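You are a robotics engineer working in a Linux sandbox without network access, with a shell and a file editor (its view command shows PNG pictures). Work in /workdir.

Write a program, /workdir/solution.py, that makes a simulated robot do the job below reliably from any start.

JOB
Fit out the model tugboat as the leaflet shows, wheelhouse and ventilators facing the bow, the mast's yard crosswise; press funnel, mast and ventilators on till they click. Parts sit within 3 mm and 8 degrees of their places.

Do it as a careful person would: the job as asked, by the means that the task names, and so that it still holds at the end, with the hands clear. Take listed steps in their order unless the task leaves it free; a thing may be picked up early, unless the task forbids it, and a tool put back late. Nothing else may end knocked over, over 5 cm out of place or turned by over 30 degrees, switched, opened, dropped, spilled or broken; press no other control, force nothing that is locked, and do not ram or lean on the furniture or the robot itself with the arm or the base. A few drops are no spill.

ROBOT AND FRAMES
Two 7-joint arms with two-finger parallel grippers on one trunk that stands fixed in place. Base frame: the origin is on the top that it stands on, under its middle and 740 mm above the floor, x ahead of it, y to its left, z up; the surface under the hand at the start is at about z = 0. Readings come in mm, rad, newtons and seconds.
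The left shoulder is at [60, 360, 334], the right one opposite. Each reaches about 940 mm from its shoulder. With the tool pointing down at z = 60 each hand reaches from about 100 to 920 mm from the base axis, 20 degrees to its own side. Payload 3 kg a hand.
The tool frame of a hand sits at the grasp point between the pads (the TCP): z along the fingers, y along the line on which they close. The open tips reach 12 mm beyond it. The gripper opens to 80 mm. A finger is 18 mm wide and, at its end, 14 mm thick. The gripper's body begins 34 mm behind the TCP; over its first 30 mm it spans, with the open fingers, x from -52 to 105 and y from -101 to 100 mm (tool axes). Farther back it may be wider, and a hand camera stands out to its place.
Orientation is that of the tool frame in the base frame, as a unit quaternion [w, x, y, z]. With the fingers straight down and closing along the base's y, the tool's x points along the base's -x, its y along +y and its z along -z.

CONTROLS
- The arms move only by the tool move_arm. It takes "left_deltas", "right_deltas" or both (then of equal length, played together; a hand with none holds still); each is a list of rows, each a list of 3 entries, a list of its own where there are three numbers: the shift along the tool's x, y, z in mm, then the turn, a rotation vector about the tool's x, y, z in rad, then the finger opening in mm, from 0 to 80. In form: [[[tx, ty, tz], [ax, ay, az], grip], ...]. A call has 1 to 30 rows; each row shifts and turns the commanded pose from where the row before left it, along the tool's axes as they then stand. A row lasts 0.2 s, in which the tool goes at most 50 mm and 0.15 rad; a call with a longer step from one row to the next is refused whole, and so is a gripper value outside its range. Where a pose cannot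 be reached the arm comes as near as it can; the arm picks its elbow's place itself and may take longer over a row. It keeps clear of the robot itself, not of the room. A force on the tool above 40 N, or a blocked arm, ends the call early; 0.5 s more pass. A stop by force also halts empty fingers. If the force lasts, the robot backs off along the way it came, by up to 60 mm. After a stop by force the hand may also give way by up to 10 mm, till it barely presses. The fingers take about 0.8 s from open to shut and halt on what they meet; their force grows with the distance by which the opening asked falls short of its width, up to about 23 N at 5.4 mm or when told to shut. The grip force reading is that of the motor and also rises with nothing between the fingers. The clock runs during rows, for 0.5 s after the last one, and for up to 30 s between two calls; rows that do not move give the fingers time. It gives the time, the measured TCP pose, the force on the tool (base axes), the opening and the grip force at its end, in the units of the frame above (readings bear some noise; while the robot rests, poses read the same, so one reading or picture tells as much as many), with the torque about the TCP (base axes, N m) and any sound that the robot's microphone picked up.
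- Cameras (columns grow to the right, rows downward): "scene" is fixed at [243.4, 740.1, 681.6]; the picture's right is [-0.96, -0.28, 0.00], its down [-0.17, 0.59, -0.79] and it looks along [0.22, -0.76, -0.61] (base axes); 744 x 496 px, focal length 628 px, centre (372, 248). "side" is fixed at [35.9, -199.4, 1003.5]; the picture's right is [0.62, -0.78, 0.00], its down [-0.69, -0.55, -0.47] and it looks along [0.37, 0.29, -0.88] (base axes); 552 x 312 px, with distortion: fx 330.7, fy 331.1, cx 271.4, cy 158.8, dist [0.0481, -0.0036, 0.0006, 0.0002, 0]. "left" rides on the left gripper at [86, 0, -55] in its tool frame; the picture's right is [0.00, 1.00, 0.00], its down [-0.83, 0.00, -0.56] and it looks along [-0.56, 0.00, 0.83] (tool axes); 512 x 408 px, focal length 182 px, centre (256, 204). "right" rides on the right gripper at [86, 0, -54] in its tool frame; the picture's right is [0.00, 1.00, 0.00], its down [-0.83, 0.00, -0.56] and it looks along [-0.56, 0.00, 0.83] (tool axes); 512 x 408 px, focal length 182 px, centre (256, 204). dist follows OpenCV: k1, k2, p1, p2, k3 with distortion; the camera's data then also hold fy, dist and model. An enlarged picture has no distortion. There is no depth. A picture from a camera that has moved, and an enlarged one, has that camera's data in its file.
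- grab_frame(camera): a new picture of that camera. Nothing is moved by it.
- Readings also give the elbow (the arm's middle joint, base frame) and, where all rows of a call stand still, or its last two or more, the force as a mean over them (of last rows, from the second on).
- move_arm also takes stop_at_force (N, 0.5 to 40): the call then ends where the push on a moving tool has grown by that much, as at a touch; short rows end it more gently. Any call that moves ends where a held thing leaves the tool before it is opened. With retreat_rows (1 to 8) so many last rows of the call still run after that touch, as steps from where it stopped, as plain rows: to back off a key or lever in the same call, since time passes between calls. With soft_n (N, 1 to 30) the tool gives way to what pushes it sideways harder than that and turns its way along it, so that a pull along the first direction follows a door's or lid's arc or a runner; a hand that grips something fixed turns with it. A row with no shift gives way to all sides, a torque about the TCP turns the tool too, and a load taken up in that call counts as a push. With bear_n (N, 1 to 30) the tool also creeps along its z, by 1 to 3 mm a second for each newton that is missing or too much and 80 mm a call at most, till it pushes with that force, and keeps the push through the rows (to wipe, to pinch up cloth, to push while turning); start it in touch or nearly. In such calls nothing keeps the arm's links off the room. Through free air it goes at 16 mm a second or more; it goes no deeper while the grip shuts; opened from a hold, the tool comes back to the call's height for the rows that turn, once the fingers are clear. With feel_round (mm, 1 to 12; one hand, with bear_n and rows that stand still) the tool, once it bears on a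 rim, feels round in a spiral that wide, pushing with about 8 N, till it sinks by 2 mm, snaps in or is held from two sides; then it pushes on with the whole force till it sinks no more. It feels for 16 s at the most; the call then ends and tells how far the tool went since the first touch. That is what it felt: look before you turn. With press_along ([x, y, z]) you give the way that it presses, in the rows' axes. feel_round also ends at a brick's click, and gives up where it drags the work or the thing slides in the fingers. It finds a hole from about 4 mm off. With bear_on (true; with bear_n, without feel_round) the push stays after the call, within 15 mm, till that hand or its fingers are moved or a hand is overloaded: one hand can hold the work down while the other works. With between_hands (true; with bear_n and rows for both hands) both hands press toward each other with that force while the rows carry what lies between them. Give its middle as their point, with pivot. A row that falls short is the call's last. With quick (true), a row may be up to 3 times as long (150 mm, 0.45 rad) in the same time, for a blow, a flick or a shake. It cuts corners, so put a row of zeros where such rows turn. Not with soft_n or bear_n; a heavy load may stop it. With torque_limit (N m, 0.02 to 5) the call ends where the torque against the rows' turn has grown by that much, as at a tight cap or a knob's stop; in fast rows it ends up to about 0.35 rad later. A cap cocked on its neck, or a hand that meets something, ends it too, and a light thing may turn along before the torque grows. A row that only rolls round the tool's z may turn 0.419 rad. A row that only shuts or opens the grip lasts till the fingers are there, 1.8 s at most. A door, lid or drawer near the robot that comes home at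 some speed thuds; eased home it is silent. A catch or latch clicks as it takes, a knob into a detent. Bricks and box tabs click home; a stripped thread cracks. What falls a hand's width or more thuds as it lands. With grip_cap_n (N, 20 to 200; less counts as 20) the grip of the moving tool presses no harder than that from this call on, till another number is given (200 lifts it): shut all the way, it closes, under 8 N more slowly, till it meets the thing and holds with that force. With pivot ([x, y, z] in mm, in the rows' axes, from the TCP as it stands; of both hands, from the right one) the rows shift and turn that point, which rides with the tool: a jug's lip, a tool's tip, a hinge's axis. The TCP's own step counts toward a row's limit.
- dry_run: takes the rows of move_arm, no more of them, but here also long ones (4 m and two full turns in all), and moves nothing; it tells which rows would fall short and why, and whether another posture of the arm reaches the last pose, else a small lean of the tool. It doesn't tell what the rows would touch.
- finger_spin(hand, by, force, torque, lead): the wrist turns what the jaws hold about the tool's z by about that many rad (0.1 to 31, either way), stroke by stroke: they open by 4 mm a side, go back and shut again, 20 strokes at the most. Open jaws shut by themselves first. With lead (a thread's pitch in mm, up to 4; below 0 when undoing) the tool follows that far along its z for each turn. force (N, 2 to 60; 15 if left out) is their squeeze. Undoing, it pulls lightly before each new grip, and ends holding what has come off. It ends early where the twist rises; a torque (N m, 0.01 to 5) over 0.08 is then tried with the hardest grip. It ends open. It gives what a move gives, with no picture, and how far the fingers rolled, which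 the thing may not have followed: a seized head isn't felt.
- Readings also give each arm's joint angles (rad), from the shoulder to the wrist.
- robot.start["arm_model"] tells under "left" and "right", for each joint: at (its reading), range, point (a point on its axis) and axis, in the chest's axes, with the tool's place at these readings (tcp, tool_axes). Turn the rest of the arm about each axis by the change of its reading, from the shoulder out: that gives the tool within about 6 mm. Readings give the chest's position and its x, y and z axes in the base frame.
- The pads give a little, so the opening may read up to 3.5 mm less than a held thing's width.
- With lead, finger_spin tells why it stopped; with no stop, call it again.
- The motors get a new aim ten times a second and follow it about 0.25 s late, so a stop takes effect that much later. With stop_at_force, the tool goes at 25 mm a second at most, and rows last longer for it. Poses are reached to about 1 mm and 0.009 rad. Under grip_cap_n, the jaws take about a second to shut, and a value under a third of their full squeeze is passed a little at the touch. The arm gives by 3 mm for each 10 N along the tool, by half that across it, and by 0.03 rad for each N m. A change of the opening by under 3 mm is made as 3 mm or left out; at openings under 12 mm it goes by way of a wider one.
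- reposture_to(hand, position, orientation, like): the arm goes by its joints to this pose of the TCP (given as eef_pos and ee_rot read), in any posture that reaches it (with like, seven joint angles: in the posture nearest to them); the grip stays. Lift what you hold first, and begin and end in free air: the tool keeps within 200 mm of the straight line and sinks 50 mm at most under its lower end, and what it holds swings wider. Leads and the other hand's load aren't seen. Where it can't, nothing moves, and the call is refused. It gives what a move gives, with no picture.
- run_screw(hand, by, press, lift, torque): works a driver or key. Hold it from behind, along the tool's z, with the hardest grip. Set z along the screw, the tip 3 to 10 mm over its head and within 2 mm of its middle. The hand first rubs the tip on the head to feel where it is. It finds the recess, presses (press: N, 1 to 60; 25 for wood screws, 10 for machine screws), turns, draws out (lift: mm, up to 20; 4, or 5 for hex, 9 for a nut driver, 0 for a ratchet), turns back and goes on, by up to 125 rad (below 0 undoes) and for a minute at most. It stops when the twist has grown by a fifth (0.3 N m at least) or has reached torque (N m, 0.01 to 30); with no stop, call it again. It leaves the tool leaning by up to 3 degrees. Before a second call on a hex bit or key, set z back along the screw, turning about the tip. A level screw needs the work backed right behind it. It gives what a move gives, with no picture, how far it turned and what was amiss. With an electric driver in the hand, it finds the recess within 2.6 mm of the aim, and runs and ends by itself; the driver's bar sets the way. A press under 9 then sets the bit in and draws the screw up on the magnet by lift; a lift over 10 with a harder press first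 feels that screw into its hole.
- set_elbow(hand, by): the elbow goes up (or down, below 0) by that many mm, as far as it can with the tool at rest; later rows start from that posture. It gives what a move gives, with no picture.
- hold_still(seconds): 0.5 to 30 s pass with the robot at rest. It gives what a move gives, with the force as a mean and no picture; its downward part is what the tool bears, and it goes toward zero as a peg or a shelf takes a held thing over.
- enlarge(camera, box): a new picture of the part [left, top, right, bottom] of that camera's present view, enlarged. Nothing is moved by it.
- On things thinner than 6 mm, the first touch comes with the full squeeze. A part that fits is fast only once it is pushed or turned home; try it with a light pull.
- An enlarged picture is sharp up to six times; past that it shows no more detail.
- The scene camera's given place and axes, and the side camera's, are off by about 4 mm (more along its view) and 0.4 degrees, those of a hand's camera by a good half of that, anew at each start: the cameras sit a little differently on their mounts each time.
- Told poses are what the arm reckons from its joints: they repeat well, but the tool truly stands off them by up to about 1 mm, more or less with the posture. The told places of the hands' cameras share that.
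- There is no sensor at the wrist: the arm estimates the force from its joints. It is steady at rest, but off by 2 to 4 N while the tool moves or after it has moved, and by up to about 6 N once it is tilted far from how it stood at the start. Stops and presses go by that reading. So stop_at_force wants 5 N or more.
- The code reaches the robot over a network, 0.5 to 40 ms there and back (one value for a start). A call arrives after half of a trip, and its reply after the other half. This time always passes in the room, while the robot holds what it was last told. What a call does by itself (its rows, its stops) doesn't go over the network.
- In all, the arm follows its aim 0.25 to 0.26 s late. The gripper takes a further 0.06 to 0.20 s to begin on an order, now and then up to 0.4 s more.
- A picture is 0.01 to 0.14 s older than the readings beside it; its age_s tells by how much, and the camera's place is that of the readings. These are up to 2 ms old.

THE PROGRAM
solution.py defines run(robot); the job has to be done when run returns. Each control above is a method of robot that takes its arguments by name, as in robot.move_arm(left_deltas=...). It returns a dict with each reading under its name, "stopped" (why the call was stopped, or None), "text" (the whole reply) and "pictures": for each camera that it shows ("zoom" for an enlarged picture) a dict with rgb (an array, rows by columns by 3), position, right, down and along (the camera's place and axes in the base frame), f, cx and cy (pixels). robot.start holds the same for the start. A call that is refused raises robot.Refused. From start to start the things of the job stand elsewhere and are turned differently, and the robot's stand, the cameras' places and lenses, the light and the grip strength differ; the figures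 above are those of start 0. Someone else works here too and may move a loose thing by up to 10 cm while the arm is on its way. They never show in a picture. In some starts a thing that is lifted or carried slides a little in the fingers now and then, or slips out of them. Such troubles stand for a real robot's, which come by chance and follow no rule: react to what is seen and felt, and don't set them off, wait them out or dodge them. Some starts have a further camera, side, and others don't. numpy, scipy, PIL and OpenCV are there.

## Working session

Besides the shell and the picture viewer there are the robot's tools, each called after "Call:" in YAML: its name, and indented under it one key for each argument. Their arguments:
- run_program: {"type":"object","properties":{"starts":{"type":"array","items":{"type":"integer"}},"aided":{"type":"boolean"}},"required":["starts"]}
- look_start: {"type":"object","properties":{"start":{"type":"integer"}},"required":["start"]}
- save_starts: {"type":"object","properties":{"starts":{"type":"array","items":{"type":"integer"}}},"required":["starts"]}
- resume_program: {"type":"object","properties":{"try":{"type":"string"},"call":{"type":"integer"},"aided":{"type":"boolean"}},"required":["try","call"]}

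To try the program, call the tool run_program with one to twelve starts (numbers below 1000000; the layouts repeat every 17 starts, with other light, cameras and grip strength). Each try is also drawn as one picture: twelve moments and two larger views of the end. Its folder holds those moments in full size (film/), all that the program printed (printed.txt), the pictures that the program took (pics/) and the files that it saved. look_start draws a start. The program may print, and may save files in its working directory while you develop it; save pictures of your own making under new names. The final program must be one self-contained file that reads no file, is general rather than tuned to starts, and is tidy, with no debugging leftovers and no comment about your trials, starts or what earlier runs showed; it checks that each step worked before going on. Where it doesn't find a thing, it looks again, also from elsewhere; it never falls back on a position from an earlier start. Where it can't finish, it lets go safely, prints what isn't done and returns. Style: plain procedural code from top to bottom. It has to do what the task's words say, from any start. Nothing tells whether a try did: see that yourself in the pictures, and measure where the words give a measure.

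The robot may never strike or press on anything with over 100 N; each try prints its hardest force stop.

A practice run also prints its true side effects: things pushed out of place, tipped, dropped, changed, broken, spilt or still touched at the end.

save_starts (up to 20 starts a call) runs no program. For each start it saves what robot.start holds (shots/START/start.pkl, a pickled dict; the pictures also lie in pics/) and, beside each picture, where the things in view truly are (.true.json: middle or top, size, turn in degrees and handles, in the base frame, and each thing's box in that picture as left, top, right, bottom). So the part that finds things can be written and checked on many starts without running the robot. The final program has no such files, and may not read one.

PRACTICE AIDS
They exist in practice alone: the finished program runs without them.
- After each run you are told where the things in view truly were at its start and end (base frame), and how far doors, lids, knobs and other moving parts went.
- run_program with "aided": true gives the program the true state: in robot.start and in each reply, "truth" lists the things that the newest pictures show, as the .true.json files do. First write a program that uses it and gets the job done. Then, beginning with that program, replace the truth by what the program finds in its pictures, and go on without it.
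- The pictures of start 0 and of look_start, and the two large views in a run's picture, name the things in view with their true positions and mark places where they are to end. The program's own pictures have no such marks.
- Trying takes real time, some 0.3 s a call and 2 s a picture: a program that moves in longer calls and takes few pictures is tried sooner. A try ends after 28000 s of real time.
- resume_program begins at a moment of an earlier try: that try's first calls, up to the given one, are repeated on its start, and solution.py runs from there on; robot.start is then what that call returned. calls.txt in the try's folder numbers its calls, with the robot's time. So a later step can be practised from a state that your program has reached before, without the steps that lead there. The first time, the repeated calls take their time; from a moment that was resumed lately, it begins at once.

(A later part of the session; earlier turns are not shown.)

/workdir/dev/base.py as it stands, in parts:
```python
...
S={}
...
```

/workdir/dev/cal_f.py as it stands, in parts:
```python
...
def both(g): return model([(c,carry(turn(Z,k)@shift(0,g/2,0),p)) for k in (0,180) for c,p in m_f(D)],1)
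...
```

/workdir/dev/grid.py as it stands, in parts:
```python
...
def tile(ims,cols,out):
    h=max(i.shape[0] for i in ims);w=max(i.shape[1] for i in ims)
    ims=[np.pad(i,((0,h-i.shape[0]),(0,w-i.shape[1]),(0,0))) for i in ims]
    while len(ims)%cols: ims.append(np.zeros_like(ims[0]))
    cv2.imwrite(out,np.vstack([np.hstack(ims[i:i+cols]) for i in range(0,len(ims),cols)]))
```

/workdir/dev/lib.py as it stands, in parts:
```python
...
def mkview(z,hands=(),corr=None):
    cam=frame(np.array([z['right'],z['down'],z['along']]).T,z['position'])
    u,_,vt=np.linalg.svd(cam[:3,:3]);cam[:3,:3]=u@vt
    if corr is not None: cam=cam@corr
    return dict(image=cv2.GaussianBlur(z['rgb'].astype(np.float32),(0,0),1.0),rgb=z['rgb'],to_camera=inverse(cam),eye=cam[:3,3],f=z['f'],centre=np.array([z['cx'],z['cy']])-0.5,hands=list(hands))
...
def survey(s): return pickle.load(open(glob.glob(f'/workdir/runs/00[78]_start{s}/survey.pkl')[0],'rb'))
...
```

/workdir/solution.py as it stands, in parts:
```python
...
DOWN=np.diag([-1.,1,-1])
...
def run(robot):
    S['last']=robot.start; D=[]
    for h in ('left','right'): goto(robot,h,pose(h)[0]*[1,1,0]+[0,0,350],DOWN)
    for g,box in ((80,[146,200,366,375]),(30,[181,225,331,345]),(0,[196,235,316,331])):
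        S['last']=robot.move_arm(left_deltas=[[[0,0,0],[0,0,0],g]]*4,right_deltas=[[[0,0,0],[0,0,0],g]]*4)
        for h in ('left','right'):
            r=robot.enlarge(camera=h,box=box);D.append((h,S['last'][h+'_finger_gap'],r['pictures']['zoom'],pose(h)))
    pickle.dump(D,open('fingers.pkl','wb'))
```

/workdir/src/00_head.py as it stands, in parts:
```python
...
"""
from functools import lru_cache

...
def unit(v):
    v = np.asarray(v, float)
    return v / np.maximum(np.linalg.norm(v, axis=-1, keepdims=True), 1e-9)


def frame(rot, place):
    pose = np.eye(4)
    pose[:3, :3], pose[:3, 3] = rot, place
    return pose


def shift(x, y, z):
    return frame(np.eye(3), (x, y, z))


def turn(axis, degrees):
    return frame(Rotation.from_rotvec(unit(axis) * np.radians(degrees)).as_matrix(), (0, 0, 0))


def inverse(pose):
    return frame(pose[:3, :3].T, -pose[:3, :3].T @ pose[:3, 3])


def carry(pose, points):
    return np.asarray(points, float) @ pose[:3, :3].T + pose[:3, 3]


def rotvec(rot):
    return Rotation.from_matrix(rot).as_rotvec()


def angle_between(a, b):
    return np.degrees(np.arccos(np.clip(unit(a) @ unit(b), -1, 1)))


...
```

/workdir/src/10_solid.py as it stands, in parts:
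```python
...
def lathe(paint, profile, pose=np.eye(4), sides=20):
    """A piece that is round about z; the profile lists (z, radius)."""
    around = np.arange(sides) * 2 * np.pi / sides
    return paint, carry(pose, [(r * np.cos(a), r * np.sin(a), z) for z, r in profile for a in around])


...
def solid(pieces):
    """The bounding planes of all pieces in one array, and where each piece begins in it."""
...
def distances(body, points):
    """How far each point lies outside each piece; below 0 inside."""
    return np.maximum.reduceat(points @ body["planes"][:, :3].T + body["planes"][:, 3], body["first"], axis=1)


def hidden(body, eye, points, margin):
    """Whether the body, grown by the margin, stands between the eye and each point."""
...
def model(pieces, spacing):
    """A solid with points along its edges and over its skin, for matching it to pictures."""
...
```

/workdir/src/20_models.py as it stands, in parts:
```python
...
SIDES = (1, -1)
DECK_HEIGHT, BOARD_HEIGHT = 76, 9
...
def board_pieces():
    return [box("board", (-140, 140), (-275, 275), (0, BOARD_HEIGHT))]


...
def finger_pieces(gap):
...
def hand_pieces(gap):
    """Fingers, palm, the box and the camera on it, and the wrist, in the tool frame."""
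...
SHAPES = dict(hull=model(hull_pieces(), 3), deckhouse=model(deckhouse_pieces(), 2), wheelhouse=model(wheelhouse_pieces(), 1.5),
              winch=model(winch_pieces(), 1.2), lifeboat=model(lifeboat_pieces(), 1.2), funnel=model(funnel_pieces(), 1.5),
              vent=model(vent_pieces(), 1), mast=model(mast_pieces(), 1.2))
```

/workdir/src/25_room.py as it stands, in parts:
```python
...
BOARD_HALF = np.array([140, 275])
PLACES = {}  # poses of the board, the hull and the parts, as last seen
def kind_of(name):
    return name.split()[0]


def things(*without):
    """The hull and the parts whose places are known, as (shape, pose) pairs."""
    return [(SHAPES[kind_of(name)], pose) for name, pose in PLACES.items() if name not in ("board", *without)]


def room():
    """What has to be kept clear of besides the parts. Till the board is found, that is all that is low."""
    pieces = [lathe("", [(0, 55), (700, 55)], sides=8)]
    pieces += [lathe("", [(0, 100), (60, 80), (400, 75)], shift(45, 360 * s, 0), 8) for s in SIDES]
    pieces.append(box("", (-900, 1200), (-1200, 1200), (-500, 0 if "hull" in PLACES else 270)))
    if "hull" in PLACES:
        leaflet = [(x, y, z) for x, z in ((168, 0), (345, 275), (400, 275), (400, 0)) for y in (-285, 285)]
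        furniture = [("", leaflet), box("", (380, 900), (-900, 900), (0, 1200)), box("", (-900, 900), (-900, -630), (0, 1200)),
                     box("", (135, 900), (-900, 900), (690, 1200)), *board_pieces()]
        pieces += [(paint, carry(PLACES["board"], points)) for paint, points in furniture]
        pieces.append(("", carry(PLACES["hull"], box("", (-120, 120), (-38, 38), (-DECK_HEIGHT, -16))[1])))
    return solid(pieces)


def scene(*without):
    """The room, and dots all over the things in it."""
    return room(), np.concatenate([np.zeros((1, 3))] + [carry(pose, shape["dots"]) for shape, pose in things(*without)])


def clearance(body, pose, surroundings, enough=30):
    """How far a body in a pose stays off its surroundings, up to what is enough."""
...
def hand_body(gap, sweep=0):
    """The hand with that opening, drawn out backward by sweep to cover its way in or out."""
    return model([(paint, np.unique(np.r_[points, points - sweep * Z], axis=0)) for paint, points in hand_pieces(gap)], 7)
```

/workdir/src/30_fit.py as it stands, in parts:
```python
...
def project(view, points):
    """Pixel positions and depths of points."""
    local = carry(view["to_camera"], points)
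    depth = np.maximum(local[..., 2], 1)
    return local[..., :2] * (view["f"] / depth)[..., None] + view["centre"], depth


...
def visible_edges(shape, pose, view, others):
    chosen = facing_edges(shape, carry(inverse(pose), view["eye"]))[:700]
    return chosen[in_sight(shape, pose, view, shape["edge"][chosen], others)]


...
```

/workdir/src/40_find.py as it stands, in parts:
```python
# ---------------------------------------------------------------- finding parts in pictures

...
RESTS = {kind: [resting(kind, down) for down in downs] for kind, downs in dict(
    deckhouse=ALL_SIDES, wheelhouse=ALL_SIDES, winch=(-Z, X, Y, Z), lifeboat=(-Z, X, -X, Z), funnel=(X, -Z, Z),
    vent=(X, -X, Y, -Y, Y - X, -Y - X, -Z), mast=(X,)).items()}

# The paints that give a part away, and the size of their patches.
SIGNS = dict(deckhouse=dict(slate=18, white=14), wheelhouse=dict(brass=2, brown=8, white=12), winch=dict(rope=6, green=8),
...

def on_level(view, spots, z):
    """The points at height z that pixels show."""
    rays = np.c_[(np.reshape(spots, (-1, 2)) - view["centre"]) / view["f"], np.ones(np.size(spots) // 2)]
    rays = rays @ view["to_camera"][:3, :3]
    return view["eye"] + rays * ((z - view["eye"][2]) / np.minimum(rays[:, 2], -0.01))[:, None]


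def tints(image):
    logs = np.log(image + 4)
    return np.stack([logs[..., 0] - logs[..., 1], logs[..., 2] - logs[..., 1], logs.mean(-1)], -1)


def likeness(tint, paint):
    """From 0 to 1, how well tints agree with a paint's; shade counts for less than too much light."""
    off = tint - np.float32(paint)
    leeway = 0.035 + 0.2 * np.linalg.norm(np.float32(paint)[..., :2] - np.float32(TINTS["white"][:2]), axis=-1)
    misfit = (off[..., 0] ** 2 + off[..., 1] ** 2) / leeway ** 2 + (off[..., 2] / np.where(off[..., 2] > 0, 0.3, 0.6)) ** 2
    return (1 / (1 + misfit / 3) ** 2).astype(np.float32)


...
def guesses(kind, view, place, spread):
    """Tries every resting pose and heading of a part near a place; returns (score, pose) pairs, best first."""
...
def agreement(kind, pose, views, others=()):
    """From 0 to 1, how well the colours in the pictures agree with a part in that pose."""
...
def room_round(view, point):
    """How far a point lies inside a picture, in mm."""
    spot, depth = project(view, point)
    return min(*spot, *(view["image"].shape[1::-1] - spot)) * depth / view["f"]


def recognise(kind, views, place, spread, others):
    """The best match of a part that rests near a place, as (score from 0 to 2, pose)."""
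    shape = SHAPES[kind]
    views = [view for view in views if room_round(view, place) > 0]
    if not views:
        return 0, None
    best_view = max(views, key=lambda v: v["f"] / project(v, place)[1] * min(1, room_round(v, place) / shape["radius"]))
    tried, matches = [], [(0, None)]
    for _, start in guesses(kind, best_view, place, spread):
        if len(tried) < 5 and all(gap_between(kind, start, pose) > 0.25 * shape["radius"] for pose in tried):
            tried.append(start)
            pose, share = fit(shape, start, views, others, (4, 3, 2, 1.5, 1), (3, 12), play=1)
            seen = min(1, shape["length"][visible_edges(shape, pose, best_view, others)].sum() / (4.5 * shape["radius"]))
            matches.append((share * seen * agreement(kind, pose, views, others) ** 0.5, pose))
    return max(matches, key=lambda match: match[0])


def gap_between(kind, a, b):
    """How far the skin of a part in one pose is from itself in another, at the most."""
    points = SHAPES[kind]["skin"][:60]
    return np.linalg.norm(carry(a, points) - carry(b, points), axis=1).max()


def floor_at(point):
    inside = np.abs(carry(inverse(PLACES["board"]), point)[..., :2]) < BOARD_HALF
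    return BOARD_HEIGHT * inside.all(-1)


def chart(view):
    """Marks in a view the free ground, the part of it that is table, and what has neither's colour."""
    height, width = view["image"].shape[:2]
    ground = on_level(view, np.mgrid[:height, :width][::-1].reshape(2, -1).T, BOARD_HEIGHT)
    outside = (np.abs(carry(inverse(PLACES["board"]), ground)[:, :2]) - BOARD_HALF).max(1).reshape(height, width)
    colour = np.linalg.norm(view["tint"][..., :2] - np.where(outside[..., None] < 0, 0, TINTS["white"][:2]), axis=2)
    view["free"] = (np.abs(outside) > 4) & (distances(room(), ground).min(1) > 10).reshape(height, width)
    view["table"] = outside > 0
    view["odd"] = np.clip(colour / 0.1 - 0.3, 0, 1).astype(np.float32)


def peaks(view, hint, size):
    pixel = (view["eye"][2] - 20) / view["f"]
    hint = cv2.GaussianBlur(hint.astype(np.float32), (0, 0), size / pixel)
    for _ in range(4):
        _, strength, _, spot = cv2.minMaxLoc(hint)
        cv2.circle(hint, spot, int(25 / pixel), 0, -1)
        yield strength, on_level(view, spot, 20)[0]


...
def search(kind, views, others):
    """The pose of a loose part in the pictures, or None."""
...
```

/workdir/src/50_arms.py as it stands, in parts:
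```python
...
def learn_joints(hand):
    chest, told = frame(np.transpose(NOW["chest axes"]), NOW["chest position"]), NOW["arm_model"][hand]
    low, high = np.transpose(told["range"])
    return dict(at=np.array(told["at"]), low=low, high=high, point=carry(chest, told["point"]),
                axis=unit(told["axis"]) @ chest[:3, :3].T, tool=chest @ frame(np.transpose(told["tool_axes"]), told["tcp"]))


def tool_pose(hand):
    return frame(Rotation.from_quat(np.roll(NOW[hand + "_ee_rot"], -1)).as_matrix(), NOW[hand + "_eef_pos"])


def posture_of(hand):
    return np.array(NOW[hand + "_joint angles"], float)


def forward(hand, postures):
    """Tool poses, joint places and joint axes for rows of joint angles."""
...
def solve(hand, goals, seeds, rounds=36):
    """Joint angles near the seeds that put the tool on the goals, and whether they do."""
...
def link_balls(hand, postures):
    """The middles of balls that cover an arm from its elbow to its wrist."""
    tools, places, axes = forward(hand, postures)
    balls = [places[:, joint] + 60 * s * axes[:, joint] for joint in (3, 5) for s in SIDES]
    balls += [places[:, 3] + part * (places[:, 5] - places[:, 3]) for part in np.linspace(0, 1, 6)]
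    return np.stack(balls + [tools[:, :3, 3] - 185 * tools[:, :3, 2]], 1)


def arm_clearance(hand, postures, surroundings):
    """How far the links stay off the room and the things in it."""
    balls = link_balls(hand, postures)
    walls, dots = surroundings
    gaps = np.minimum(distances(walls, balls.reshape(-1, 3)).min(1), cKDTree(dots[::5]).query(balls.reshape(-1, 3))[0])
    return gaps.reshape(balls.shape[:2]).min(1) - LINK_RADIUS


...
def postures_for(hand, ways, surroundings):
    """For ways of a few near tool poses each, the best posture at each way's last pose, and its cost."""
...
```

```bash
cd /workdir; python3 - <<'E'
p='/workdir/src/20_models.py';s=open(p).read()
s=s.replace('''    return [box("board", (-140, 140), (-275, 275), (0, BOARD_HEIGHT))]
''','''    dowels = [lathe("deck", [(0, 3.5), (9, 3.5)], shift(x, y, BOARD_HEIGHT), 6) for x, y in ((85, 227), (85, -225), (15, 229))]
    return [box("board", (-140, 140), (-275, 275), (0, BOARD_HEIGHT))] + dowels
''')
open(p,'w').write(s)
p='/workdir/src/40_find.py';s=open(p).read()
s=s.replace("funnel=(X, -Z, Z)","funnel=(-Z, X, Z)")
open(p,'w').write(s)
E
cat > src/70_plan.py <<'E'
# ---------------------------------------------------------------- choosing how to take a part and where to put it

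# What each part goes on, where, and the turns about its upright axis that leave it the same.
SEATS = dict(deckhouse=("hull", [(10, 0, 0)], [0]), wheelhouse=("deckhouse", [(43, 0, 26)], [0]),
             funnel=("deckhouse", [(-8, 0, 26)], range(0, 360, 30)), vent=("deckhouse", [(-49, -15, 26), (-49, 15, 26)], [0]),
             winch=("hull", [(-80, 0, 0)], [0, 180]), lifeboat=("hull", [(-122, 0, 0)], [0]), mast=("hull", [(106, 0, 0)], [0, 180]))

# How each part can be held: the closing direction (None round the upright axis), the width, the middle and a cost.
GRIPS = dict(deckhouse=[(Y, 52, (0, 0, 12), 0), (Y, 52, (22, 0, 12), 0.5), (Y, 52, (-22, 0, 12), 0.5), (Z, 26, (14, 0, 13), 1)],
             wheelhouse=[(Y, 40, (0, 0, 20), 0), (X, 34, (0, 0, 20), 0.3), (Z, 38.5, (0, 14, 19.2), 1), (Z, 38.5, (0, -14, 19.2), 1)],
             winch=[(Y, 34, (0, 0, 19), 0), (X, 18, (0, 0, 21), 1)],
             lifeboat=[(X, 24, (0, 0, 23), 0), (X, 24, (0, 5, 23), 0.2), (X, 24, (0, -5, 23), 0.2), (Y, 60, (0, 0, 23), 1.5)],
             funnel=[(None, 28, (0, 0, 36), 0), (None, 28, (0, 0, 48), 0.2), (None, 28, (0, 0, 26), 0.4)],
             vent=[(None, 13, (0, 0, 10.5), 0), (None, 13, (0, 0, 12), 0.1), (Y, 18, (3, 0, 28), 0.6), (Z, 38, (2, 0, 19), 1)],
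             mast=[(None, 12.5, (0, 0, 26), 0), (None, 12.5, (0, 0, 32), 0.3), (None, 7, (0, 0, 50), 1)])
RELEASE = 4.5  # how much wider than a part the fingers open to let it go


def seats(name):
    """The poses in which a part may end, leaving out those that another part has taken."""
    carrier, places, turns = SEATS[kind_of(name)]
    poses = [PLACES[carrier] @ shift(*place) @ turn(Z, angle) for place in places for angle in turns]
    return [pose for pose in poses if all(np.linalg.norm((pose - other)[:3, 3]) > 8 for _, other in things(name, "hull", "deckhouse"))]


def stands(name):
    """For each side that a part can rest on, poses on free spots where it can be set down to be taken anew."""
    kind = kind_of(name)
    reach = BOARD_HALF - SHAPES[kind]["radius"] * 0.8
    spots = carry(PLACES["board"], [(x, y, BOARD_HEIGHT) for x in np.linspace(-reach[0], 0, 6) for y in np.linspace(-0.7, 0.7, 15) * reach[1]])
    free = cKDTree(scene(name)[1][:, :2]).query(spots[:, :2])[0] - SHAPES[kind]["radius"]
    merit = np.minimum(free, 70) - 0.1 * np.linalg.norm(spots[:, :2] - (320, 0), axis=1)
    first = spots[merit.argmax()]
    second = spots[(merit - 99 * (np.linalg.norm(spots - first, axis=1) < 80)).argmax()]
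    groups = [[shift(*spot) @ turn(Z, heading) @ rest for spot in (first, second) for heading in range(0, 360, 30)] for rest in RESTS[kind]]
    if kind == "vent":  # too short to be stood up on the board, as the hand would touch it
        groups[1:] = [[PLACES["hull"] @ shift(-101, y, 0) @ turn(Z, heading) for y in (0, 20) for heading in range(0, 360, 30)]]
    return groups


def grasps(kind, pose):
    """Ways to hold a part that lies in a pose: the cost, the width and the tool's poses in its frame, deepest first."""
    up = pose[2, :3]
    for closing, width, middle, cost in GRIPS[kind]:
        if closing is not None:
            closings = [closing]
        elif abs(up[2]) < 0.7:
            closings = [carry(turn(Z, angle), unit(np.cross(up, Z))) for angle in (0, -7, 7, -14, 14)]
        else:
            closings = [carry(turn(Z, angle), Y) for angle in range(0, 180, 15)]
        for across in [s * c for c in closings for s in SIDES if abs(c @ up) < 0.4]:
            for pitch in np.arange(-55, 56, 5 if abs(up[2]) < 0.7 else 11):
                ahead = carry(turn(across, pitch), unit((up @ across) * across - up))
                axes = np.c_[np.cross(across, ahead), across, ahead]
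                yield (cost + 0.3 * (pitch / 45) ** 2 + 3 * (across @ up) ** 2, width,
                       [frame(axes, middle - depth * ahead) for depth in (1, 4, 6, 7.5, 9)])


def view_cost(tool):
    """A cost for a tool pose that leans far over or has its camera low."""
    return (angle_between(tool[:3, 2], -Z) / 75) ** 2 + max(0, 1 - (tool[2, :3] @ (86, 0, -55)) / 50) ** 2


def room_to_put(tool, width, surroundings):
    """How far the hand stays off other things as it comes down with a part, lets go and draws back."""
    gap = clearance(hand_body(width + RELEASE, 50), tool, surroundings, 5) + 0.5
    for rise in (8, 16, 30):
        gap = clearance(hand_body(width - 1), shift(0, 0, rise) @ tool, surroundings, gap) if gap > 0 else gap
    return gap


def room_to_take(kind, pose, grasp, width, surroundings):
    """The widest useful opening for a grasp and how far the hand then stays off everything."""
    alone = surroundings[0], carry(pose, SHAPES[kind]["dots"])
    if clearance(hand_body(width + 3), pose @ grasp, alone, 1) < 0.6:
        return width, 0
    options = [(width + extra, clearance(hand_body(width + extra, 70), pose @ grasp, (alone[0], np.r_[alone[1], surroundings[1]]), extra / 3))
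               for extra in (14, 8, 5)]
    return max(options, key=lambda option: option[1])


def choices(name, pose, goals, surroundings):
    """Yields the moves of a part to the goals that keep the hand clear at both ends, the likely best first."""
    kind, pairs, taking = kind_of(name), [], {}
    for index, (cost, width, depths) in enumerate(grasps(kind, pose)):
        pairs += [(cost + view_cost(goal @ depths[0]), index, width, depths, goal) for goal in goals if goal[2, :3] @ depths[0][:3, 2] < -0.05]
    for cost, index, width, depths, goal in sorted(pairs, key=lambda pair: pair[0]):
        options = []
        for depth, grasp in enumerate(depths):
            if (index, depth) not in taking:
                taking[index, depth] = room_to_take(kind, pose, grasp, width, surroundings)
            opening, first = taking[index, depth]
            second = room_to_put(goal @ grasp, width, surroundings) if first > 0.6 else 0
            if second > 0.4:
                options.append(dict(cost=cost + 0.03 * depth ** 2 + 0.6 / first + 0.6 / second, grasp=grasp, width=width, opening=opening, goal=goal))
                if min(first, second) > 3:
                    break
        if options:
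            yield min(options, key=lambda option: option["cost"])


def way_in(tool):
    """The poses that the hand passes to take a part, ending with the one that it comes from."""
    return [tool, shift(0, 0, 60) @ tool, tool @ shift(0, 0, -70)]


def way_down(tool):
    """The poses that the hand passes to put a part down, ending with the one that it comes from."""
    return [tool, tool @ shift(0, 0, -50), shift(0, 0, 50) @ tool]


def plan(name, pose, goals):
    """The best move of a part from a pose to one of the goals, with the hand that makes it; None if there is none."""
    surroundings = scene(name)
    moves = choices(name, pose, goals, surroundings)
    for _ in range(8):
        batch, found = list(islice(moves, 30)), []
        for hand in HANDS if batch else ():
            costs = postures_for(hand, [way_down(move["goal"] @ move["grasp"]) for move in batch], surroundings)[1]
            left = [dict(move, hand=hand, cost=move["cost"] + cost) for move, cost in zip(batch, costs) if np.isfinite(cost)]
            if left:
                postures, costs = postures_for(hand, [way_in(pose @ move["grasp"]) for move in left], surroundings)
                found += [dict(move, posture=posture, cost=move["cost"] + cost) for move, posture, cost in zip(left, postures, costs) if np.isfinite(cost)]
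        if found:
            return min(found, key=lambda move: move["cost"])
    return None


def next_move(name):
    """The move that takes a part to its seat, or else to a spot from where it can be taken there."""
    pose, turned = PLACES[name], None
    direct = plan(name, pose, seats(name))
    if direct:
        return dict(direct, final=True)
    for goals in stands(name):
        for _ in range(3):
            move = plan(name, pose, goals)
            if not move:
                break
            if plan(name, move["goal"], seats(name)):
                return dict(move, final=False)
            if not turned and angle_between(move["goal"][2, :3], pose[2, :3]) > 45:
                turned = dict(move, final=False)
            goals = [goal for goal in goals if gap_between(kind_of(name), goal, move["goal"]) > SHAPES[kind_of(name)]["radius"] / 2]
    return turned


E
sed -i 's/^from functools import lru_cache/from functools import lru_cache\nfrom itertools import islice/' src/00_head.py
sed -i "s#^for f in ('00_head'.*#for f in sorted(glob.glob('/workdir/src/[0-8]*.py')): exec(compile(open(f).read(),f,'exec'))#" dev/lib.py
cat > dev/plan_t.py <<'E'
import sys,time
from lib import *
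from multiprocessing import Pool
def setup(s):
    NOW.update(pickle.load(open(f'/workdir/shots/{s}/start.pkl','rb')))
    for h in HANDS: ARMS[h]=learn_joints(h)
    bx,by,_,_=survey(s);PLACES.clear()
    PLACES['board']=shift(bx,by,0);PLACES['hull']=shift(bx+55,by,76)@turn(Z,90);n=0
    for s_,k,p,sc,e in pickle.load(open('/workdir/dev/poses.pkl','rb')):
        if s_!=s: continue
        if k=='vent': n+=1;k=f'vent {n}'
        if np.linalg.norm(e[:2])<8: PLACES[k]=p
def one(s):
    setup(s);out=[]
    for name in ('deckhouse','wheelhouse','funnel','vent 1','vent 2','winch','lifeboat','mast'):
        t=time.time();txt=''
        if name in PLACES:
          for it in range(3):
            m=next_move(name)
            if not m: txt+=' NONE';break
            T=m['goal']@m['grasp'];T0=PLACES[name]@m['grasp']
            txt+=' %s c%.1f w%d+%d t%d>%d%s'%(m['hand'][0],m['cost'],m['width'],m['opening']-m['width'],angle_between(T0[:3,2],-Z),angle_between(T[:3,2],-Z),'' if m['final'] else ' |')
            PLACES[name]=m['goal']
            if m['final']: break
        PLACES[name]=seats(name)[0]
        out.append('%s%s %.0fs'%(name[:3],txt,time.time()-t))
    return f'{s}: '+'; '.join(out)
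if __name__=='__main__':
    for r in Pool(2).imap(one,[int(a) for a in sys.argv[1:]] or range(17)): print(r,flush=True)
E
export OMP_NUM_THREADS=1 OPENBLAS_NUM_THREADS=1; cd dev; time timeout 550 python3 plan_t.py 0 1 2 3
```

```text
0: dec r c1.1 w52+14 t0>0 2s; whe l c0.4 w40+14 t0>2 2s; fun l c1.6 w28+14 t34>64 2s; ven r c1.6 w13+14 t0>4 | r c3.3 w18+8 t5>80 10s; ven NONE 3s; win l c0.6 w34+14 t22>22 2s; lif l c1.3 w24+14 t2>1 4s; mas l c2.6 w12+14 t15>77 1s
1: dec NONE 1s; whe l c1.0 w40+14 t24>31 2s; fun l c1.5 w28+14 t34>55 2s; ven r c1.4 w13+14 t0>4 | l c2.9 w13+14 t29>55 6s; ven r c1.4 w13+14 t10>14 | r c4.9 w13+14 t14>70 5s; win l c1.9 w18+14 t1>19 | l c0.9 w34+14 t21>21 5s; lif l c1.3 w24+14 t8>1 4s; mas l c7.6 w12+14 t29>62 2s
2: dec l c1.5 w52+14 t22>21 2s; whe l c1.6 w40+14 t33>32 1s; fun r c3.3 w28+14 t9>79 3s; ven r c4.1 w13+5 t21>71 2s; ven 0s; win r c3.2 w18+14 t33>33 | l c0.5 w34+14 t21>21 6s; lif l c1.6 w24+14 t33>33 2s; mas NONE 4s
3: dec r c0.6 w52+14 t3>3 2s; whe l c0.4 w40+14 t11>11 1s; fun r c3.4 w28+8 t30>60 1s; ven r c2.4 w13+14 t14>72 1s; ven NONE 2s; win l c0.6 w34+14 t22>23 2s; lif r c1.9 w24+14 t33>33 2s; mas r c7.0 w12+8 t41>51 2s
real	0m46.567s
user	1m24.013s
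sys	0m0.190s
```

```bash
cd /workdir/dev; export OMP_NUM_THREADS=1 OPENBLAS_NUM_THREADS=1; cat > why.py <<'E'
from plan_t import *
ORDER=('deckhouse','wheelhouse','funnel','vent 1','vent 2','winch','lifeboat','mast')
def upto(s,name):
    setup(s)
    for n in ORDER[:ORDER.index(name)]: PLACES[n]=seats(n)[0]
def why(s,name):
    upto(s,name);k=kind_of(name);P=PLACES[name];S=scene(name);c=carry(P,SHAPES[k]['corners'])
    print('--',s,name,'up',P[2,:3].round(2),'at',P[:3,3].round(),'low',(c[:,2]-floor_at(c)).min().round(1),'near',round(cKDTree(S[1]).query(carry(P,SHAPES[k]['dots']))[0].min(),1))
    G=list(grasps(k,P));ok=[(g,w) for c,w,D in G for g in D if room_to_take(k,P,g,w,S)[1]>.6]
    print('grasps',len(G),'take ok',len(ok))
    for goal in seats(name)[:2]:
        r=[room_to_put(goal@g,w,S) for g,w in ok if goal[2,:3]@g[:3,2]<-.05];print('put',np.sort(r)[::-1][:8].round(1))
    C=list(choices(name,P,seats(name),S));print('choices',len(C))
    for h in HANDS:
        if C: print(h,'down',np.sort(postures_for(h,[way_down(m['goal']@m['grasp']) for m in C],S)[1])[:5].round(1),'in',np.sort(postures_for(h,[way_in(P@m['grasp']) for m in C],S)[1])[:5].round(1))
if __name__=='__main__':
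    for a in sys.argv[1:]:
        s,n=a.split(':');why(int(s),n)
E
python3 why.py "0:vent 2" 1:deckhouse 2:mast "3:vent 2" 1:winch 1:mast
```

```text
-- 0 vent 2 up [-0.99  0.03  0.09] at [352. 272.   9.] low -6.0 near 126.1
grasps 552 take ok 0
put []
choices 0
-- 1 deckhouse up [-0.02  0.01  1.  ] at [306.  90.   8.] low -1.8 near 41.8
grasps 66 take ok 0
put []
choices 0
-- 2 mast up [-0.97 -0.26 -0.02] at [ 343. -287.   15.] low -2.2 near 81.6
grasps 690 take ok 26
put [ -0.6  -5.8 -25.6 -25.7 -27.1 -29.2 -29.4 -35.1]
put [ 5.5  5.5  4.9  4.3  4.1  3.1  2.4 -1.9]
choices 7
left down [1.  1.  1.1 1.1 1.2] in [inf inf inf inf inf]
right down [0.4 0.4 0.4 0.4 0.4] in [inf inf inf inf inf]
-- 3 vent 2 up [0.4  0.73 0.56] at [175. 124.  -2.] low -7.7 near 177.8
grasps 460 take ok 0
put []
choices 0
-- 1 winch up [-0.03  0.34  0.94] at [ 504. -226.    4.] low -2.3 near 87.4
grasps 44 take ok 19
put [-0.1 -1.  -1.1 -1.1 -1.8 -2.4 -2.4 -2.6]
put [-1.1 -1.1 -2.4 -2.4 -3.7 -3.9 -3.9 -4.2]
choices 0
-- 1 mast up [-1.    0.02 -0.04] at [ 390. -255.   17.] low 0.3 near 51.3
grasps 690 take ok 85
put [-15.8 -16.8 -22.8 -23.3 -25.6 -27.9 -28.1 -28.5]
put [5.5 5.5 5.5 5.5 5.5 5.5 5.5 5.5]
choices 12
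left down [0.3 0.3 0.3 0.3 0.3] in [0.6 0.6 0.6 0.6 0.6]
right down [inf inf inf inf inf] in [0.1 0.1 0.1 0.1 0.1]
```

```bash
cd /workdir; cat > src/55_move.py <<'E'
# ---------------------------------------------------------------- moving

LOAD = {}  # the pose of a held part in the tool frame, by the part's name


class Setback(Exception):
    """A step did not work."""


def act(call, **arguments):
    """Makes a call to the robot, keeps the readings and returns why it stopped early, if it did."""
    NOW.update(call(**arguments))
    note(call.__name__, {k: v for k, v in arguments.items() if not k.endswith("deltas") and k not in ("like", "orientation", "position")}, NOW["time"], NOW["stopped"], sounds())  #DEV
    return NOW["stopped"]


def glide(robot, hand, goal, step=25, **options):
    """Moves the tool straight to a pose, by that many mm a row at most."""
    here = tool_pose(hand)
    way, spin = (inverse(here) @ goal)[:3, 3], rotvec(here[:3, :3].T @ goal[:3, :3])
    count = int(min(max(np.linalg.norm(way) / step, np.linalg.norm(spin) / 0.08), 29)) + 1
    rows = [[Rotation.from_rotvec(-spin * k / count).apply(way / count).tolist(), (spin / count).tolist(), ARMS[hand]["grip"]]
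            for k in range(count)]
    return act(robot.move_arm, **{hand + "_deltas": rows}, **options)


def set_grip(robot, hand, opening):
    ARMS[hand]["grip"] = float(opening)
    act(robot.move_arm, **{hand + "_deltas": [[[0, 0, 0], [0, 0, 0], float(opening)]] * 3})


def tool_clearance(hand, tool, surroundings, enough):
    """How far a hand and its load stay off their surroundings."""
    gap = clearance(hand_body(round(NOW[hand + "_finger_gap"])), tool, surroundings, enough)
    for name, held in LOAD.items():
        gap = clearance(SHAPES[kind_of(name)], tool @ held, surroundings, gap) if ARMS[hand]["grip"] == 0 else gap
    return gap


def with_other_arm(hand, surroundings):
    other = HANDS[hand == "left"]
    balls = link_balls(other, posture_of(other)[None])[0]
    pieces = [box("", *(ball[:, None] + (-LINK_RADIUS, LINK_RADIUS))) for ball in balls]
    pieces.append(("", carry(tool_pose(other), hand_body(80)["corners"])))
    return room(pieces), surroundings[1]


def lifted(hand, posture, surroundings):
    """The posture raised straight up till the hand is well clear of everything, or as far as it goes."""
    tools = np.array([shift(0, 0, rise) for rise in range(0, 200, 15)]) @ forward(hand, posture[None])[0]
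    postures, reached = solve(hand, tools, np.tile(posture, (len(tools), 1)), 14)
    options = [(tool_clearance(hand, tool, surroundings, 35), raised) for tool, raised in zip(tools[reached], postures[reached])]
    return max(options, key=lambda option: option[0], default=(0, posture))


def leg_is_clear(hand, start, end, surroundings, margin):
    postures = np.linspace(start, end, int(np.abs(end - start).max() / 0.04) + 3)[1:-1]
    return arm_clearance(hand, postures, surroundings).min() > min(margin, 12) and all(
        tool_clearance(hand, tool, surroundings, margin) >= margin for tool in np.random.permutation(forward(hand, postures)[0]))


def route(hand, start, end, surroundings, margin):
    """Postures between which the arm can swing straight from start to end."""
    middle, arm = (start + end) / 2, ARMS[hand]
    raised = [middle - rise * np.array((0, 1, 0, 0.2, 0, -1.2, 0)) for rise in (0, 0.15, 0.3, 0.5)]
    others = raised[2] + np.random.normal(size=(200, 7)) * np.linspace(0.1, 0.8, 200)[:, None]
    for via in np.clip(np.r_[raised, others], arm["low"] + 0.1, arm["high"] - 0.1):
        if leg_is_clear(hand, start, via, surroundings, margin) and leg_is_clear(hand, via, end, surroundings, margin):
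            return [start, end] if (via == middle).all() else [start, via, end]
    raise Setback("no free way for the arm")


def swing_to(robot, hand, posture):
    """Takes an arm to a posture: straight up, across through free air, and straight down."""
    surroundings = with_other_arm(hand, scene(*LOAD))
    (first, start), (last, end) = lifted(hand, posture_of(hand), surroundings), lifted(hand, posture, surroundings)
    stops = route(hand, start, end, surroundings, min(25, first - 4, last - 4))
    rise = forward(hand, np.array([start, posture_of(hand)]))[0][:, 2, 3] @ (1, -1)
    if rise > 5 and glide(robot, hand, shift(0, 0, rise) @ tool_pose(hand)):
        raise Setback("the hand met something as it rose")
    for a, b in zip(stops, stops[1:]):
        for step in np.linspace(a, b, int((np.abs(b - a) / (0.7, 0.5, 0.7, 0.7, 1.2, 0.9, 2)).max()) + 2)[1:]:
            tool = forward(hand, step[None])[0][0]
            if act(robot.reposture_to, hand=hand, position=tool[:3, 3].tolist(), like=step.tolist(),
                   orientation=np.roll(Rotation.from_matrix(tool[:3, :3]).as_quat(), 1).tolist()):
                raise Setback("the arm met something on its way")
    goal = forward(hand, posture[None])[0][0]
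    if tool_pose(hand)[2, 3] - goal[2, 3] > 5 and glide(robot, hand, goal, 15):
        raise Setback("the hand met something as it came down")


def park(robot, hand):
    """Holds a hand high in front of its own shoulder."""
    home = shift(380, 420 if hand == "left" else -420, 410) @ DOWN
    if np.linalg.norm((tool_pose(hand) - home)[:3, 3]) > 20:
        swing_to(robot, hand, postures_for(hand, [[home]], scene(*LOAD))[0][0])


def travel(robot, hand, posture):
    park(robot, HANDS[hand == "left"])
    swing_to(robot, hand, posture)


def travel_to_best(robot, ways, costs, hands=HANDS):
    """Takes a hand to the end of the way that suits an arm best; returns the hand and the way."""
    surroundings, options = scene(*LOAD), []
    for hand in hands:
        postures, strains = postures_for(hand, ways, surroundings)
        options += zip(strains + costs, [hand] * len(ways), postures, ways)
    cost, hand, posture, way = min(options, key=lambda option: option[0])
    if not np.isfinite(cost):
        raise Setback("no arm reaches there")
    travel(robot, hand, posture)
    return hand, way


E
cat > src/60_look.py <<'E'
# ---------------------------------------------------------------- looking

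LEVEL = np.eye(6)[[0, 1, 2, 5]]  # the motions that keep a thing upright
PARTS = ("deckhouse", "wheelhouse", "funnel", "vent 1", "vent 2", "winch", "lifeboat", "mast")


def camera_pose(picture):
    axes = np.transpose([picture["right"], picture["down"], picture["along"]])
    return frame(Rotation.from_matrix(axes).as_matrix(), picture["position"])


def learn_camera(hand):
    picture = NOW["pictures"][hand]
    return dict(camera=inverse(tool_pose(hand)) @ camera_pose(picture), mount=np.eye(4), f=picture["f"],
                centre=np.array([picture["cx"], picture["cy"]]), size=np.array(picture["rgb"].shape[1::-1]))


def look(robot, hand, points=None):
    """A view from a hand's camera, enlarged as far as it still shows the points."""
    arm = ARMS[hand]
    size, spots = arm["size"], np.array([(0, 0), arm["size"]])
    if points is not None:
        spots = np.clip(project(dict(arm, to_camera=inverse(tool_pose(hand) @ arm["camera"] @ arm["mount"])), points)[0], 0, size)
    share = np.clip((np.ptp(spots, axis=0) / size).max(), 1 / 6, 1)
    corner = np.clip((spots.min(0) + spots.max(0) - share * size) / 2, 0, (1 - share) * size)
    picture = robot.enlarge(camera=hand, box=np.r_[corner, corner + share * size].astype(int).tolist())["pictures"]["zoom"]
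    camera, image = camera_pose(picture) @ arm["mount"], cv2.GaussianBlur(picture["rgb"].astype(np.float32), (0, 0), 1)
    tool, tint = camera_pose(picture) @ inverse(arm["camera"]), tints(image)
    if "green" not in arm and (tint[..., 0] < -0.15).mean() > 0.03:
        arm["green"] = np.median(tint[tint[..., 0] < -0.15], axis=0)
    view = dict(image=image, tint=tint - arm.get("green", 0), to_camera=inverse(camera), eye=camera[:3, 3], f=picture["f"], tool=tool,
                centre=np.array([picture["cx"], picture["cy"]]) - 0.5, hands=[(solid(hand_pieces(NOW[hand + "_finger_gap"])[:9]), tool)])
    keep(view, hand)  #DEV
    return view


def surround(shape, pose, margin):
    """Points that frame a shape with a margin."""
    corners = carry(pose, shape["corners"])
    return np.concatenate([corners + s * margin * axis for s in SIDES for axis in np.eye(3)])


def calibrate(robot, hand):
    """Finds how a camera really sits on its hand, from where it sees the open fingers."""
    fingers = model(finger_pieces(81.2), 1)
    view = dict(look(robot, hand, surround(fingers, tool_pose(hand), 6)), hands=[])
    fits = [fit(fingers, view["tool"] @ shift(*start), [view], (), (4, 3, 2, 1.5, 1), (3, 0.01), play=0.001)
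            for start in ((0, 0, 0), (2, 0, 3), (-2, 0, -3), (0, 3, 0), (0, -3, 0))]
    pose, share = max(fits, key=lambda result: result[1])
    if share > 0.4:
        ARMS[hand]["mount"] = shift(*view["to_camera"][:3, :3] @ (view["tool"] - pose)[:3, 3])
    note("mount", hand, ARMS[hand]["mount"][:3, 3], share)  #DEV


def patches(mask):
    """The pixels of the largest patches in a mask."""
    _, labels, stats, _ = cv2.connectedComponentsWithStats(cv2.morphologyEx(mask.astype(np.uint8), cv2.MORPH_OPEN, np.ones((3, 3))))
    areas = np.r_[0, stats[1:, cv2.CC_STAT_AREA]]
    return np.argwhere((areas > 0.15 * areas.max())[labels])[:, ::-1]


def outline_of(view, mask, z):
    """The pose, with x along it, and the length of the rectangle round patches that lie at a height."""
    spots = patches(mask)
    if len(spots) < 100:
        return np.eye(4), 0
    centre, sides, angle = cv2.minAreaRect(on_level(view, spots, z)[:, :2].astype(np.float32))
    return shift(*centre, z) @ turn(Z, (angle + 90 * (sides[1] > sides[0])) % 180), max(sides)


def find_board_and_hull(view):
    """Notes where the board and the hull are; False if the view does not show both."""
    board, length = outline_of(view, likeness(view["tint"], TINTS["board"]) > 0.3, BOARD_HEIGHT)
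    if abs(length - 2 * BOARD_HALF[1]) > 40:
        return False
    board = fit(model(board_pieces()[:1], 6), board @ shift(0, 0, -BOARD_HEIGHT) @ turn(Z, -90), [view], (), (12, 8, 5, 4),
                (10, 3), LEVEL[[0, 1, 3]], 0.001)[0]
    over = np.abs(carry(inverse(board), on_level(view, pixels(view), DECK_HEIGHT))[:, :2]) < BOARD_HALF - (0, 60)
    hull, length = outline_of(view, (likeness(view["tint"], TINTS["deck"]) > 0.3) & over.all(1).reshape(view["image"].shape[:2]), DECK_HEIGHT)
    hull, share = max((fit(SHAPES["hull"], hull @ turn(Z, angle) @ shift(along, 0, 0), [view], (), (12, 8, 5, 3), (10, 5), LEVEL[[0, 1, 3]], 0.001)
                       for angle in (0, 180) for along in (-12, 0, 12)), key=lambda result: result[1])
    note("board", board[:3, 3], board[1, 0], "hull", length, hull[:3, 3], hull[0, 0], share)  #DEV
    if share > 0.45:
        PLACES.update(board=board, hull=hull)
    return share > 0.45


def get_bearings(robot):
    """Has each camera look over the whole board, to learn its colours and its mount and to find the hull."""
    for hand, side in zip(HANDS, SIDES):
        for x, y in ((340, 60 * side), (380, 200 * side), (380, -80 * side)):
            travel_to_best(robot, [[shift(x, y, 350) @ turn(Y, 10) @ DOWN]], 0, [hand])
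            calibrate(robot, hand)
            view = look(robot, hand)
            if "green" in ARMS[hand] and find_board_and_hull(view):
                break
    if "hull" not in PLACES:
        raise Setback("the hull was not found")


def overview(robot, place, tilt=20):
    """Views of the ground round a place, from high above."""
    hand, _ = travel_to_best(robot, [[shift(place[0] + 42, place[1], 310) @ turn(Y, tilt) @ DOWN]], 0)
    return [look(robot, hand, [(place[0] + x, place[1] + y, 0) for x in xs for y in (-half, half)])
            for xs, half in (((-130, 190), 200), ((-215, -20), 130), ((-40, 190), 140))]


def survey(robot, names):
    """Looks over the board and the table round it and notes where those parts lie."""
    views = [view for y in (-270, -90, 270, 90) for view in overview(robot, carry(PLACES["board"], (0, y, 0)))]
    PLACES["hull"] = fit(SHAPES["hull"], PLACES["hull"], views, things("hull"), (4, 3, 2, 1.5), (3, 1), LEVEL, 1)[0]
    for name in sorted(names, key=lambda name: list(SIGNS).index(kind_of(name))):
        score, pose = search(kind_of(name), views, things(name))
        note("survey", name, score, pose)  #DEV
        if score > 0.35:
            PLACES[name] = pose


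def viewpoints(name):
    """Pairs of tool poses, side by side, from which a part can be seen closely, and a cost for each pair."""
    middle, surroundings, ways, costs = carry(PLACES[name], SHAPES[kind_of(name)]["middle"]), scene(), [], []
    for heading in range(0, 360, 45):
        for tilt in (0, -20, 20):
            for distance in (125, 170, 230):
                aimed = shift(*middle) @ turn(Z, heading) @ turn(Y, tilt) @ DOWN @ shift(0, 0, -distance)
                pair = [aimed @ shift(0, 40 * s, 0) for s in SIDES]
                if all(clearance(hand_body(80), tool, surroundings) >= 25 for tool in (aimed, *pair)):
                    covered = np.mean([hidden(shape, carry(inverse(pose) @ tool, (86, 0, -55)), carry(inverse(pose) @ PLACES[name], SHAPES[kind_of(name)]["skin"][:30]), 0)
                                       for shape, pose in things(name) for tool in pair], axis=1).sum()
                    ways.append(pair)
                    costs.append(distance / 100 + 0.3 * (tilt < 0) + 3 * covered)
                    break
    return ways, np.array(costs)


def inspect(robot, name):
    """Looks at a part closely from two sides and notes its exact pose; forgets it if it is not there."""
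    kind, pose = kind_of(name), PLACES[name]
    hand, pair = travel_to_best(robot, *viewpoints(name))
    views = [look(robot, hand, surround(SHAPES[kind], pose, 16))]
    glide(robot, hand, pair[0])
    views.append(look(robot, hand, surround(SHAPES[kind], pose, 16)))
    middle = carry(pose, SHAPES[kind]["middle"])
    score, PLACES[name] = recognise(kind, views, np.r_[middle[:2], floor_at(middle)], 14, things(name), [pose])
    note("inspect", name, score, PLACES[name])  #DEV
    show(name + "_inspect", views, [(SHAPES[kind], PLACES[name])], things(name))  #DEV
    if score < 0.42:
        del PLACES[name]
        raise Setback("it is not where it was seen")


E
python3 - <<'E'
p='/workdir/src/25_room.py';s=open(p).read()
s=s.replace("def room():","def room(more=()):").replace("    pieces = [lathe(\"\", [(0, 55), (700, 55)], sides=8)]","    pieces = [lathe(\"\", [(0, 55), (700, 55)], sides=8), *more]")
open(p,'w').write(s)
p='/workdir/src/70_plan.py';s=open(p).read()
s=s.replace("(Z, 26, (14, 0, 13), 1)],","(Z, 26, (14, 0, 13), 1),\n                        (None, 10, (-8, 0, 30.5), 2)],")
s=s.replace("(X, 18, (0, 0, 21), 1)","(X, 16, (0, 0, 20.6), 1)").replace("(None, 28, (0, 0, 26), 0.4)]","(None, 28, (0, 0, 26), 0.4), (Z, 68, (0, 0, 34), 1.5)]")
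open(p,'w').write(s)
p='/workdir/src/40_find.py';s=open(p).read()
a=s.index("# The paints that give");b=s.index("def on_level")
s=s[:a]+'''# The paints that give a part away and the size of their patches, for the plainest parts first.
SIGNS = dict(deckhouse=dict(slate=18, white=14), funnel=dict(yellow=9), wheelhouse=dict(brass=2, brown=8, white=12),
             lifeboat=dict(cream=8, orange=5), winch=dict(rope=6, green=8), mast=dict(brown=5), vent=dict(white=6, red=4))


def pixels(view):
    height, width = view["image"].shape[:2]
    return np.mgrid[:height, :width][::-1].reshape(2, -1).T


'''+s[b:]
a=s.index("def recognise");b=s.index("def gap_between")
s=s[:a]+'''def hover_height(kind, pose, bodies):
    """How far a part is from touching anything; below 0 if it cuts into something."""
    dots = carry(pose, SHAPES[kind]["dots"])
    near = [(body, place) for body, place in bodies
            if np.linalg.norm(carry(place, body["middle"]) - dots[0]) < body["radius"] + 2 * SHAPES[kind]["radius"]]
    return min(distances(body, carry(inverse(place), dots)).min() for body, place in near)


def recognise(kind, views, place, spread, others, hints=()):
    """The best match of a part that rests near a place, as (score from 0 to 1, pose)."""
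    shape, bodies = SHAPES[kind], [(room(), np.eye(4))] + others
    views = [view for view in views if room_round(view, place) > 0]
    if not views:
        return 0, None
    best_view = max(views, key=lambda v: v["f"] / project(v, place)[1] * min(1, room_round(v, place) / shape["radius"]))
    starts, matches, ray = list(hints), [(0, None)], unit(best_view["eye"] - place)
    for _, start in guesses(kind, best_view, place, spread):
        if len(starts) < 5 + len(hints) and all(gap_between(kind, start, pose) > 0.25 * shape["radius"] for pose in starts):
            starts.append(start)
    for pose in starts:
        for reaches in ((4, 3, 2), (2, 1.5, 1)):
            pose = shift(*-np.clip(hover_height(kind, pose, bodies), -9, 9) * ray / ray[2]) @ pose
            pose, share = fit(shape, pose, views, others, reaches, (3, 12), play=0.7)
        height = hover_height(kind, pose, bodies)
        seen = min(1, shape["length"][visible_edges(shape, pose, best_view, others)].sum() / (4.5 * shape["radius"]))
        score = share * seen * agreement(kind, pose, views, others) ** 0.5 / (1 + (height / 6) ** 2)
        matches.append((score, shift(0, 0, -np.clip(height, -2, 2)) @ pose))
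    return max(matches, key=lambda match: match[0])


'''+s[b:]
a=s.index("def chart");b=s.index("def peaks")
s=s[:a]+'''def chart(view):
    """Marks in a view the free ground, the part of it that is table, and what has neither's colour."""
    size = view["image"].shape[:2]
    ground = on_level(view, pixels(view), BOARD_HEIGHT)
    outside = (np.abs(carry(inverse(PLACES["board"]), ground)[:, :2]) - BOARD_HALF).max(1).reshape(size)
    off_board, off_table = (np.linalg.norm(view["tint"][..., :2] - TINTS[paint][:2], axis=2) for paint in ("board", "white"))
    colour = np.minimum(np.where(outside < 4, off_board, 9), np.where(outside > -4, off_table, 9))
    view["free"] = (distances(room(), ground + (0, 0, 20)).min(1) > 5).reshape(size)
    view["table"] = outside > 4
    view["odd"] = np.clip(colour / 0.1 - 0.3, 0, 1).astype(np.float32)


'''+s[b:]
open(p,'w').write(s)
E
cat > src/05_dev.py <<'E'
import pickle, time  #DEV
np.set_printoptions(precision=2, suppress=True, linewidth=200)  #DEV
DEVLOG = dict(n=0, views=[], t0=time.time())  #DEV
def fmt(a):  #DEV
    if isinstance(a, np.ndarray) and a.shape == (4, 4): return "[%.1f %.1f %.1f|%.1f %.1f %.1f]" % (*a[:3, 3], *np.degrees(rotvec(a[:3, :3])))  #DEV
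    return "%.2f" % a if isinstance(a, (float, np.floating)) else str(a)  #DEV
def note(*a):  #DEV
    with open("log.txt", "a") as f: f.write("%4.0f " % (time.time() - DEVLOG["t0"]) + " ".join(fmt(x) for x in a) + "\n")  #DEV
def sounds(): return " ".join(l for l in NOW.get("text", "").splitlines() if "sound" in l.lower() or "click" in l.lower())  #DEV
def keep(view, hand):  #DEV
    DEVLOG["n"] += 1; view["n"] = DEVLOG["n"]  #DEV
    d = {k: view[k] for k in ("to_camera", "eye", "f", "centre", "tool")}  #DEV
    d.update(jpg=cv2.imencode(".png", view["image"].round().astype(np.uint8))[1], hand=hand, gap=NOW[hand + "_finger_gap"], green=ARMS[hand].get("green"), places=dict(PLACES), load=dict(LOAD))  #DEV
    pickle.dump(d, open("v%03d.pkl" % view["n"], "wb"))  #DEV
def show(tag, views, items, others=()):  #DEV
    ims = []  #DEV
    for view in views:  #DEV
        im = np.ascontiguousarray(np.clip(255 * (view["image"][:, :, ::-1] / 255. * 1.15) ** 0.8, 0, 255).astype(np.uint8))  #DEV
        for shape, pose in items:  #DEV
            if pose is None: continue  #DEV
            for u, v in project(view, carry(pose, shape["edge"][visible_edges(shape, pose, view, list(others))]))[0]:  #DEV
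                cv2.circle(im, (int(u * 16), int(v * 16)), 14, (255, 0, 255), -1, cv2.LINE_AA, 4)  #DEV
        ims.append(im)  #DEV
    cv2.imwrite("s%03d_%s.jpg" % (views[-1]["n"], tag.replace(" ", "")), np.hstack(ims))  #DEV
E
cat > src/90_run.py <<'E'
def run(robot):
    NOW.update(robot.start)
    for hand in HANDS:
        ARMS[hand] = dict(learn_joints(hand), **learn_camera(hand), grip=80)
    get_bearings(robot)
    survey(robot, PARTS)
    for name in PARTS:
        try:
            if name in PLACES: inspect(robot, name)
        except Setback as e:
            note("setback", name, e)
    pickle.dump((PLACES, robot.start.get("truth")), open("places.pkl", "wb"))
E
cat > build.sh <<'E'
#!/bin/bash
# build.sh [final]
cd /workdir
if [ "$1" = final ]; then cat src/*.py | grep -v '#DEV$' > solution.py; else cat src/*.py > solution.py; fi
python3 -m pyflakes solution.py 2>/dev/null; python3 -m py_compile solution.py; wc -l solution.py
E
chmod +x build.sh; ./build.sh
sed -i "s#glob.glob('/workdir/src/\[0-8\]\*.py')): exec#glob.glob('/workdir/src/[0-8]*.py')): exec#" dev/lib.py
```

```text
1171 solution.py
```

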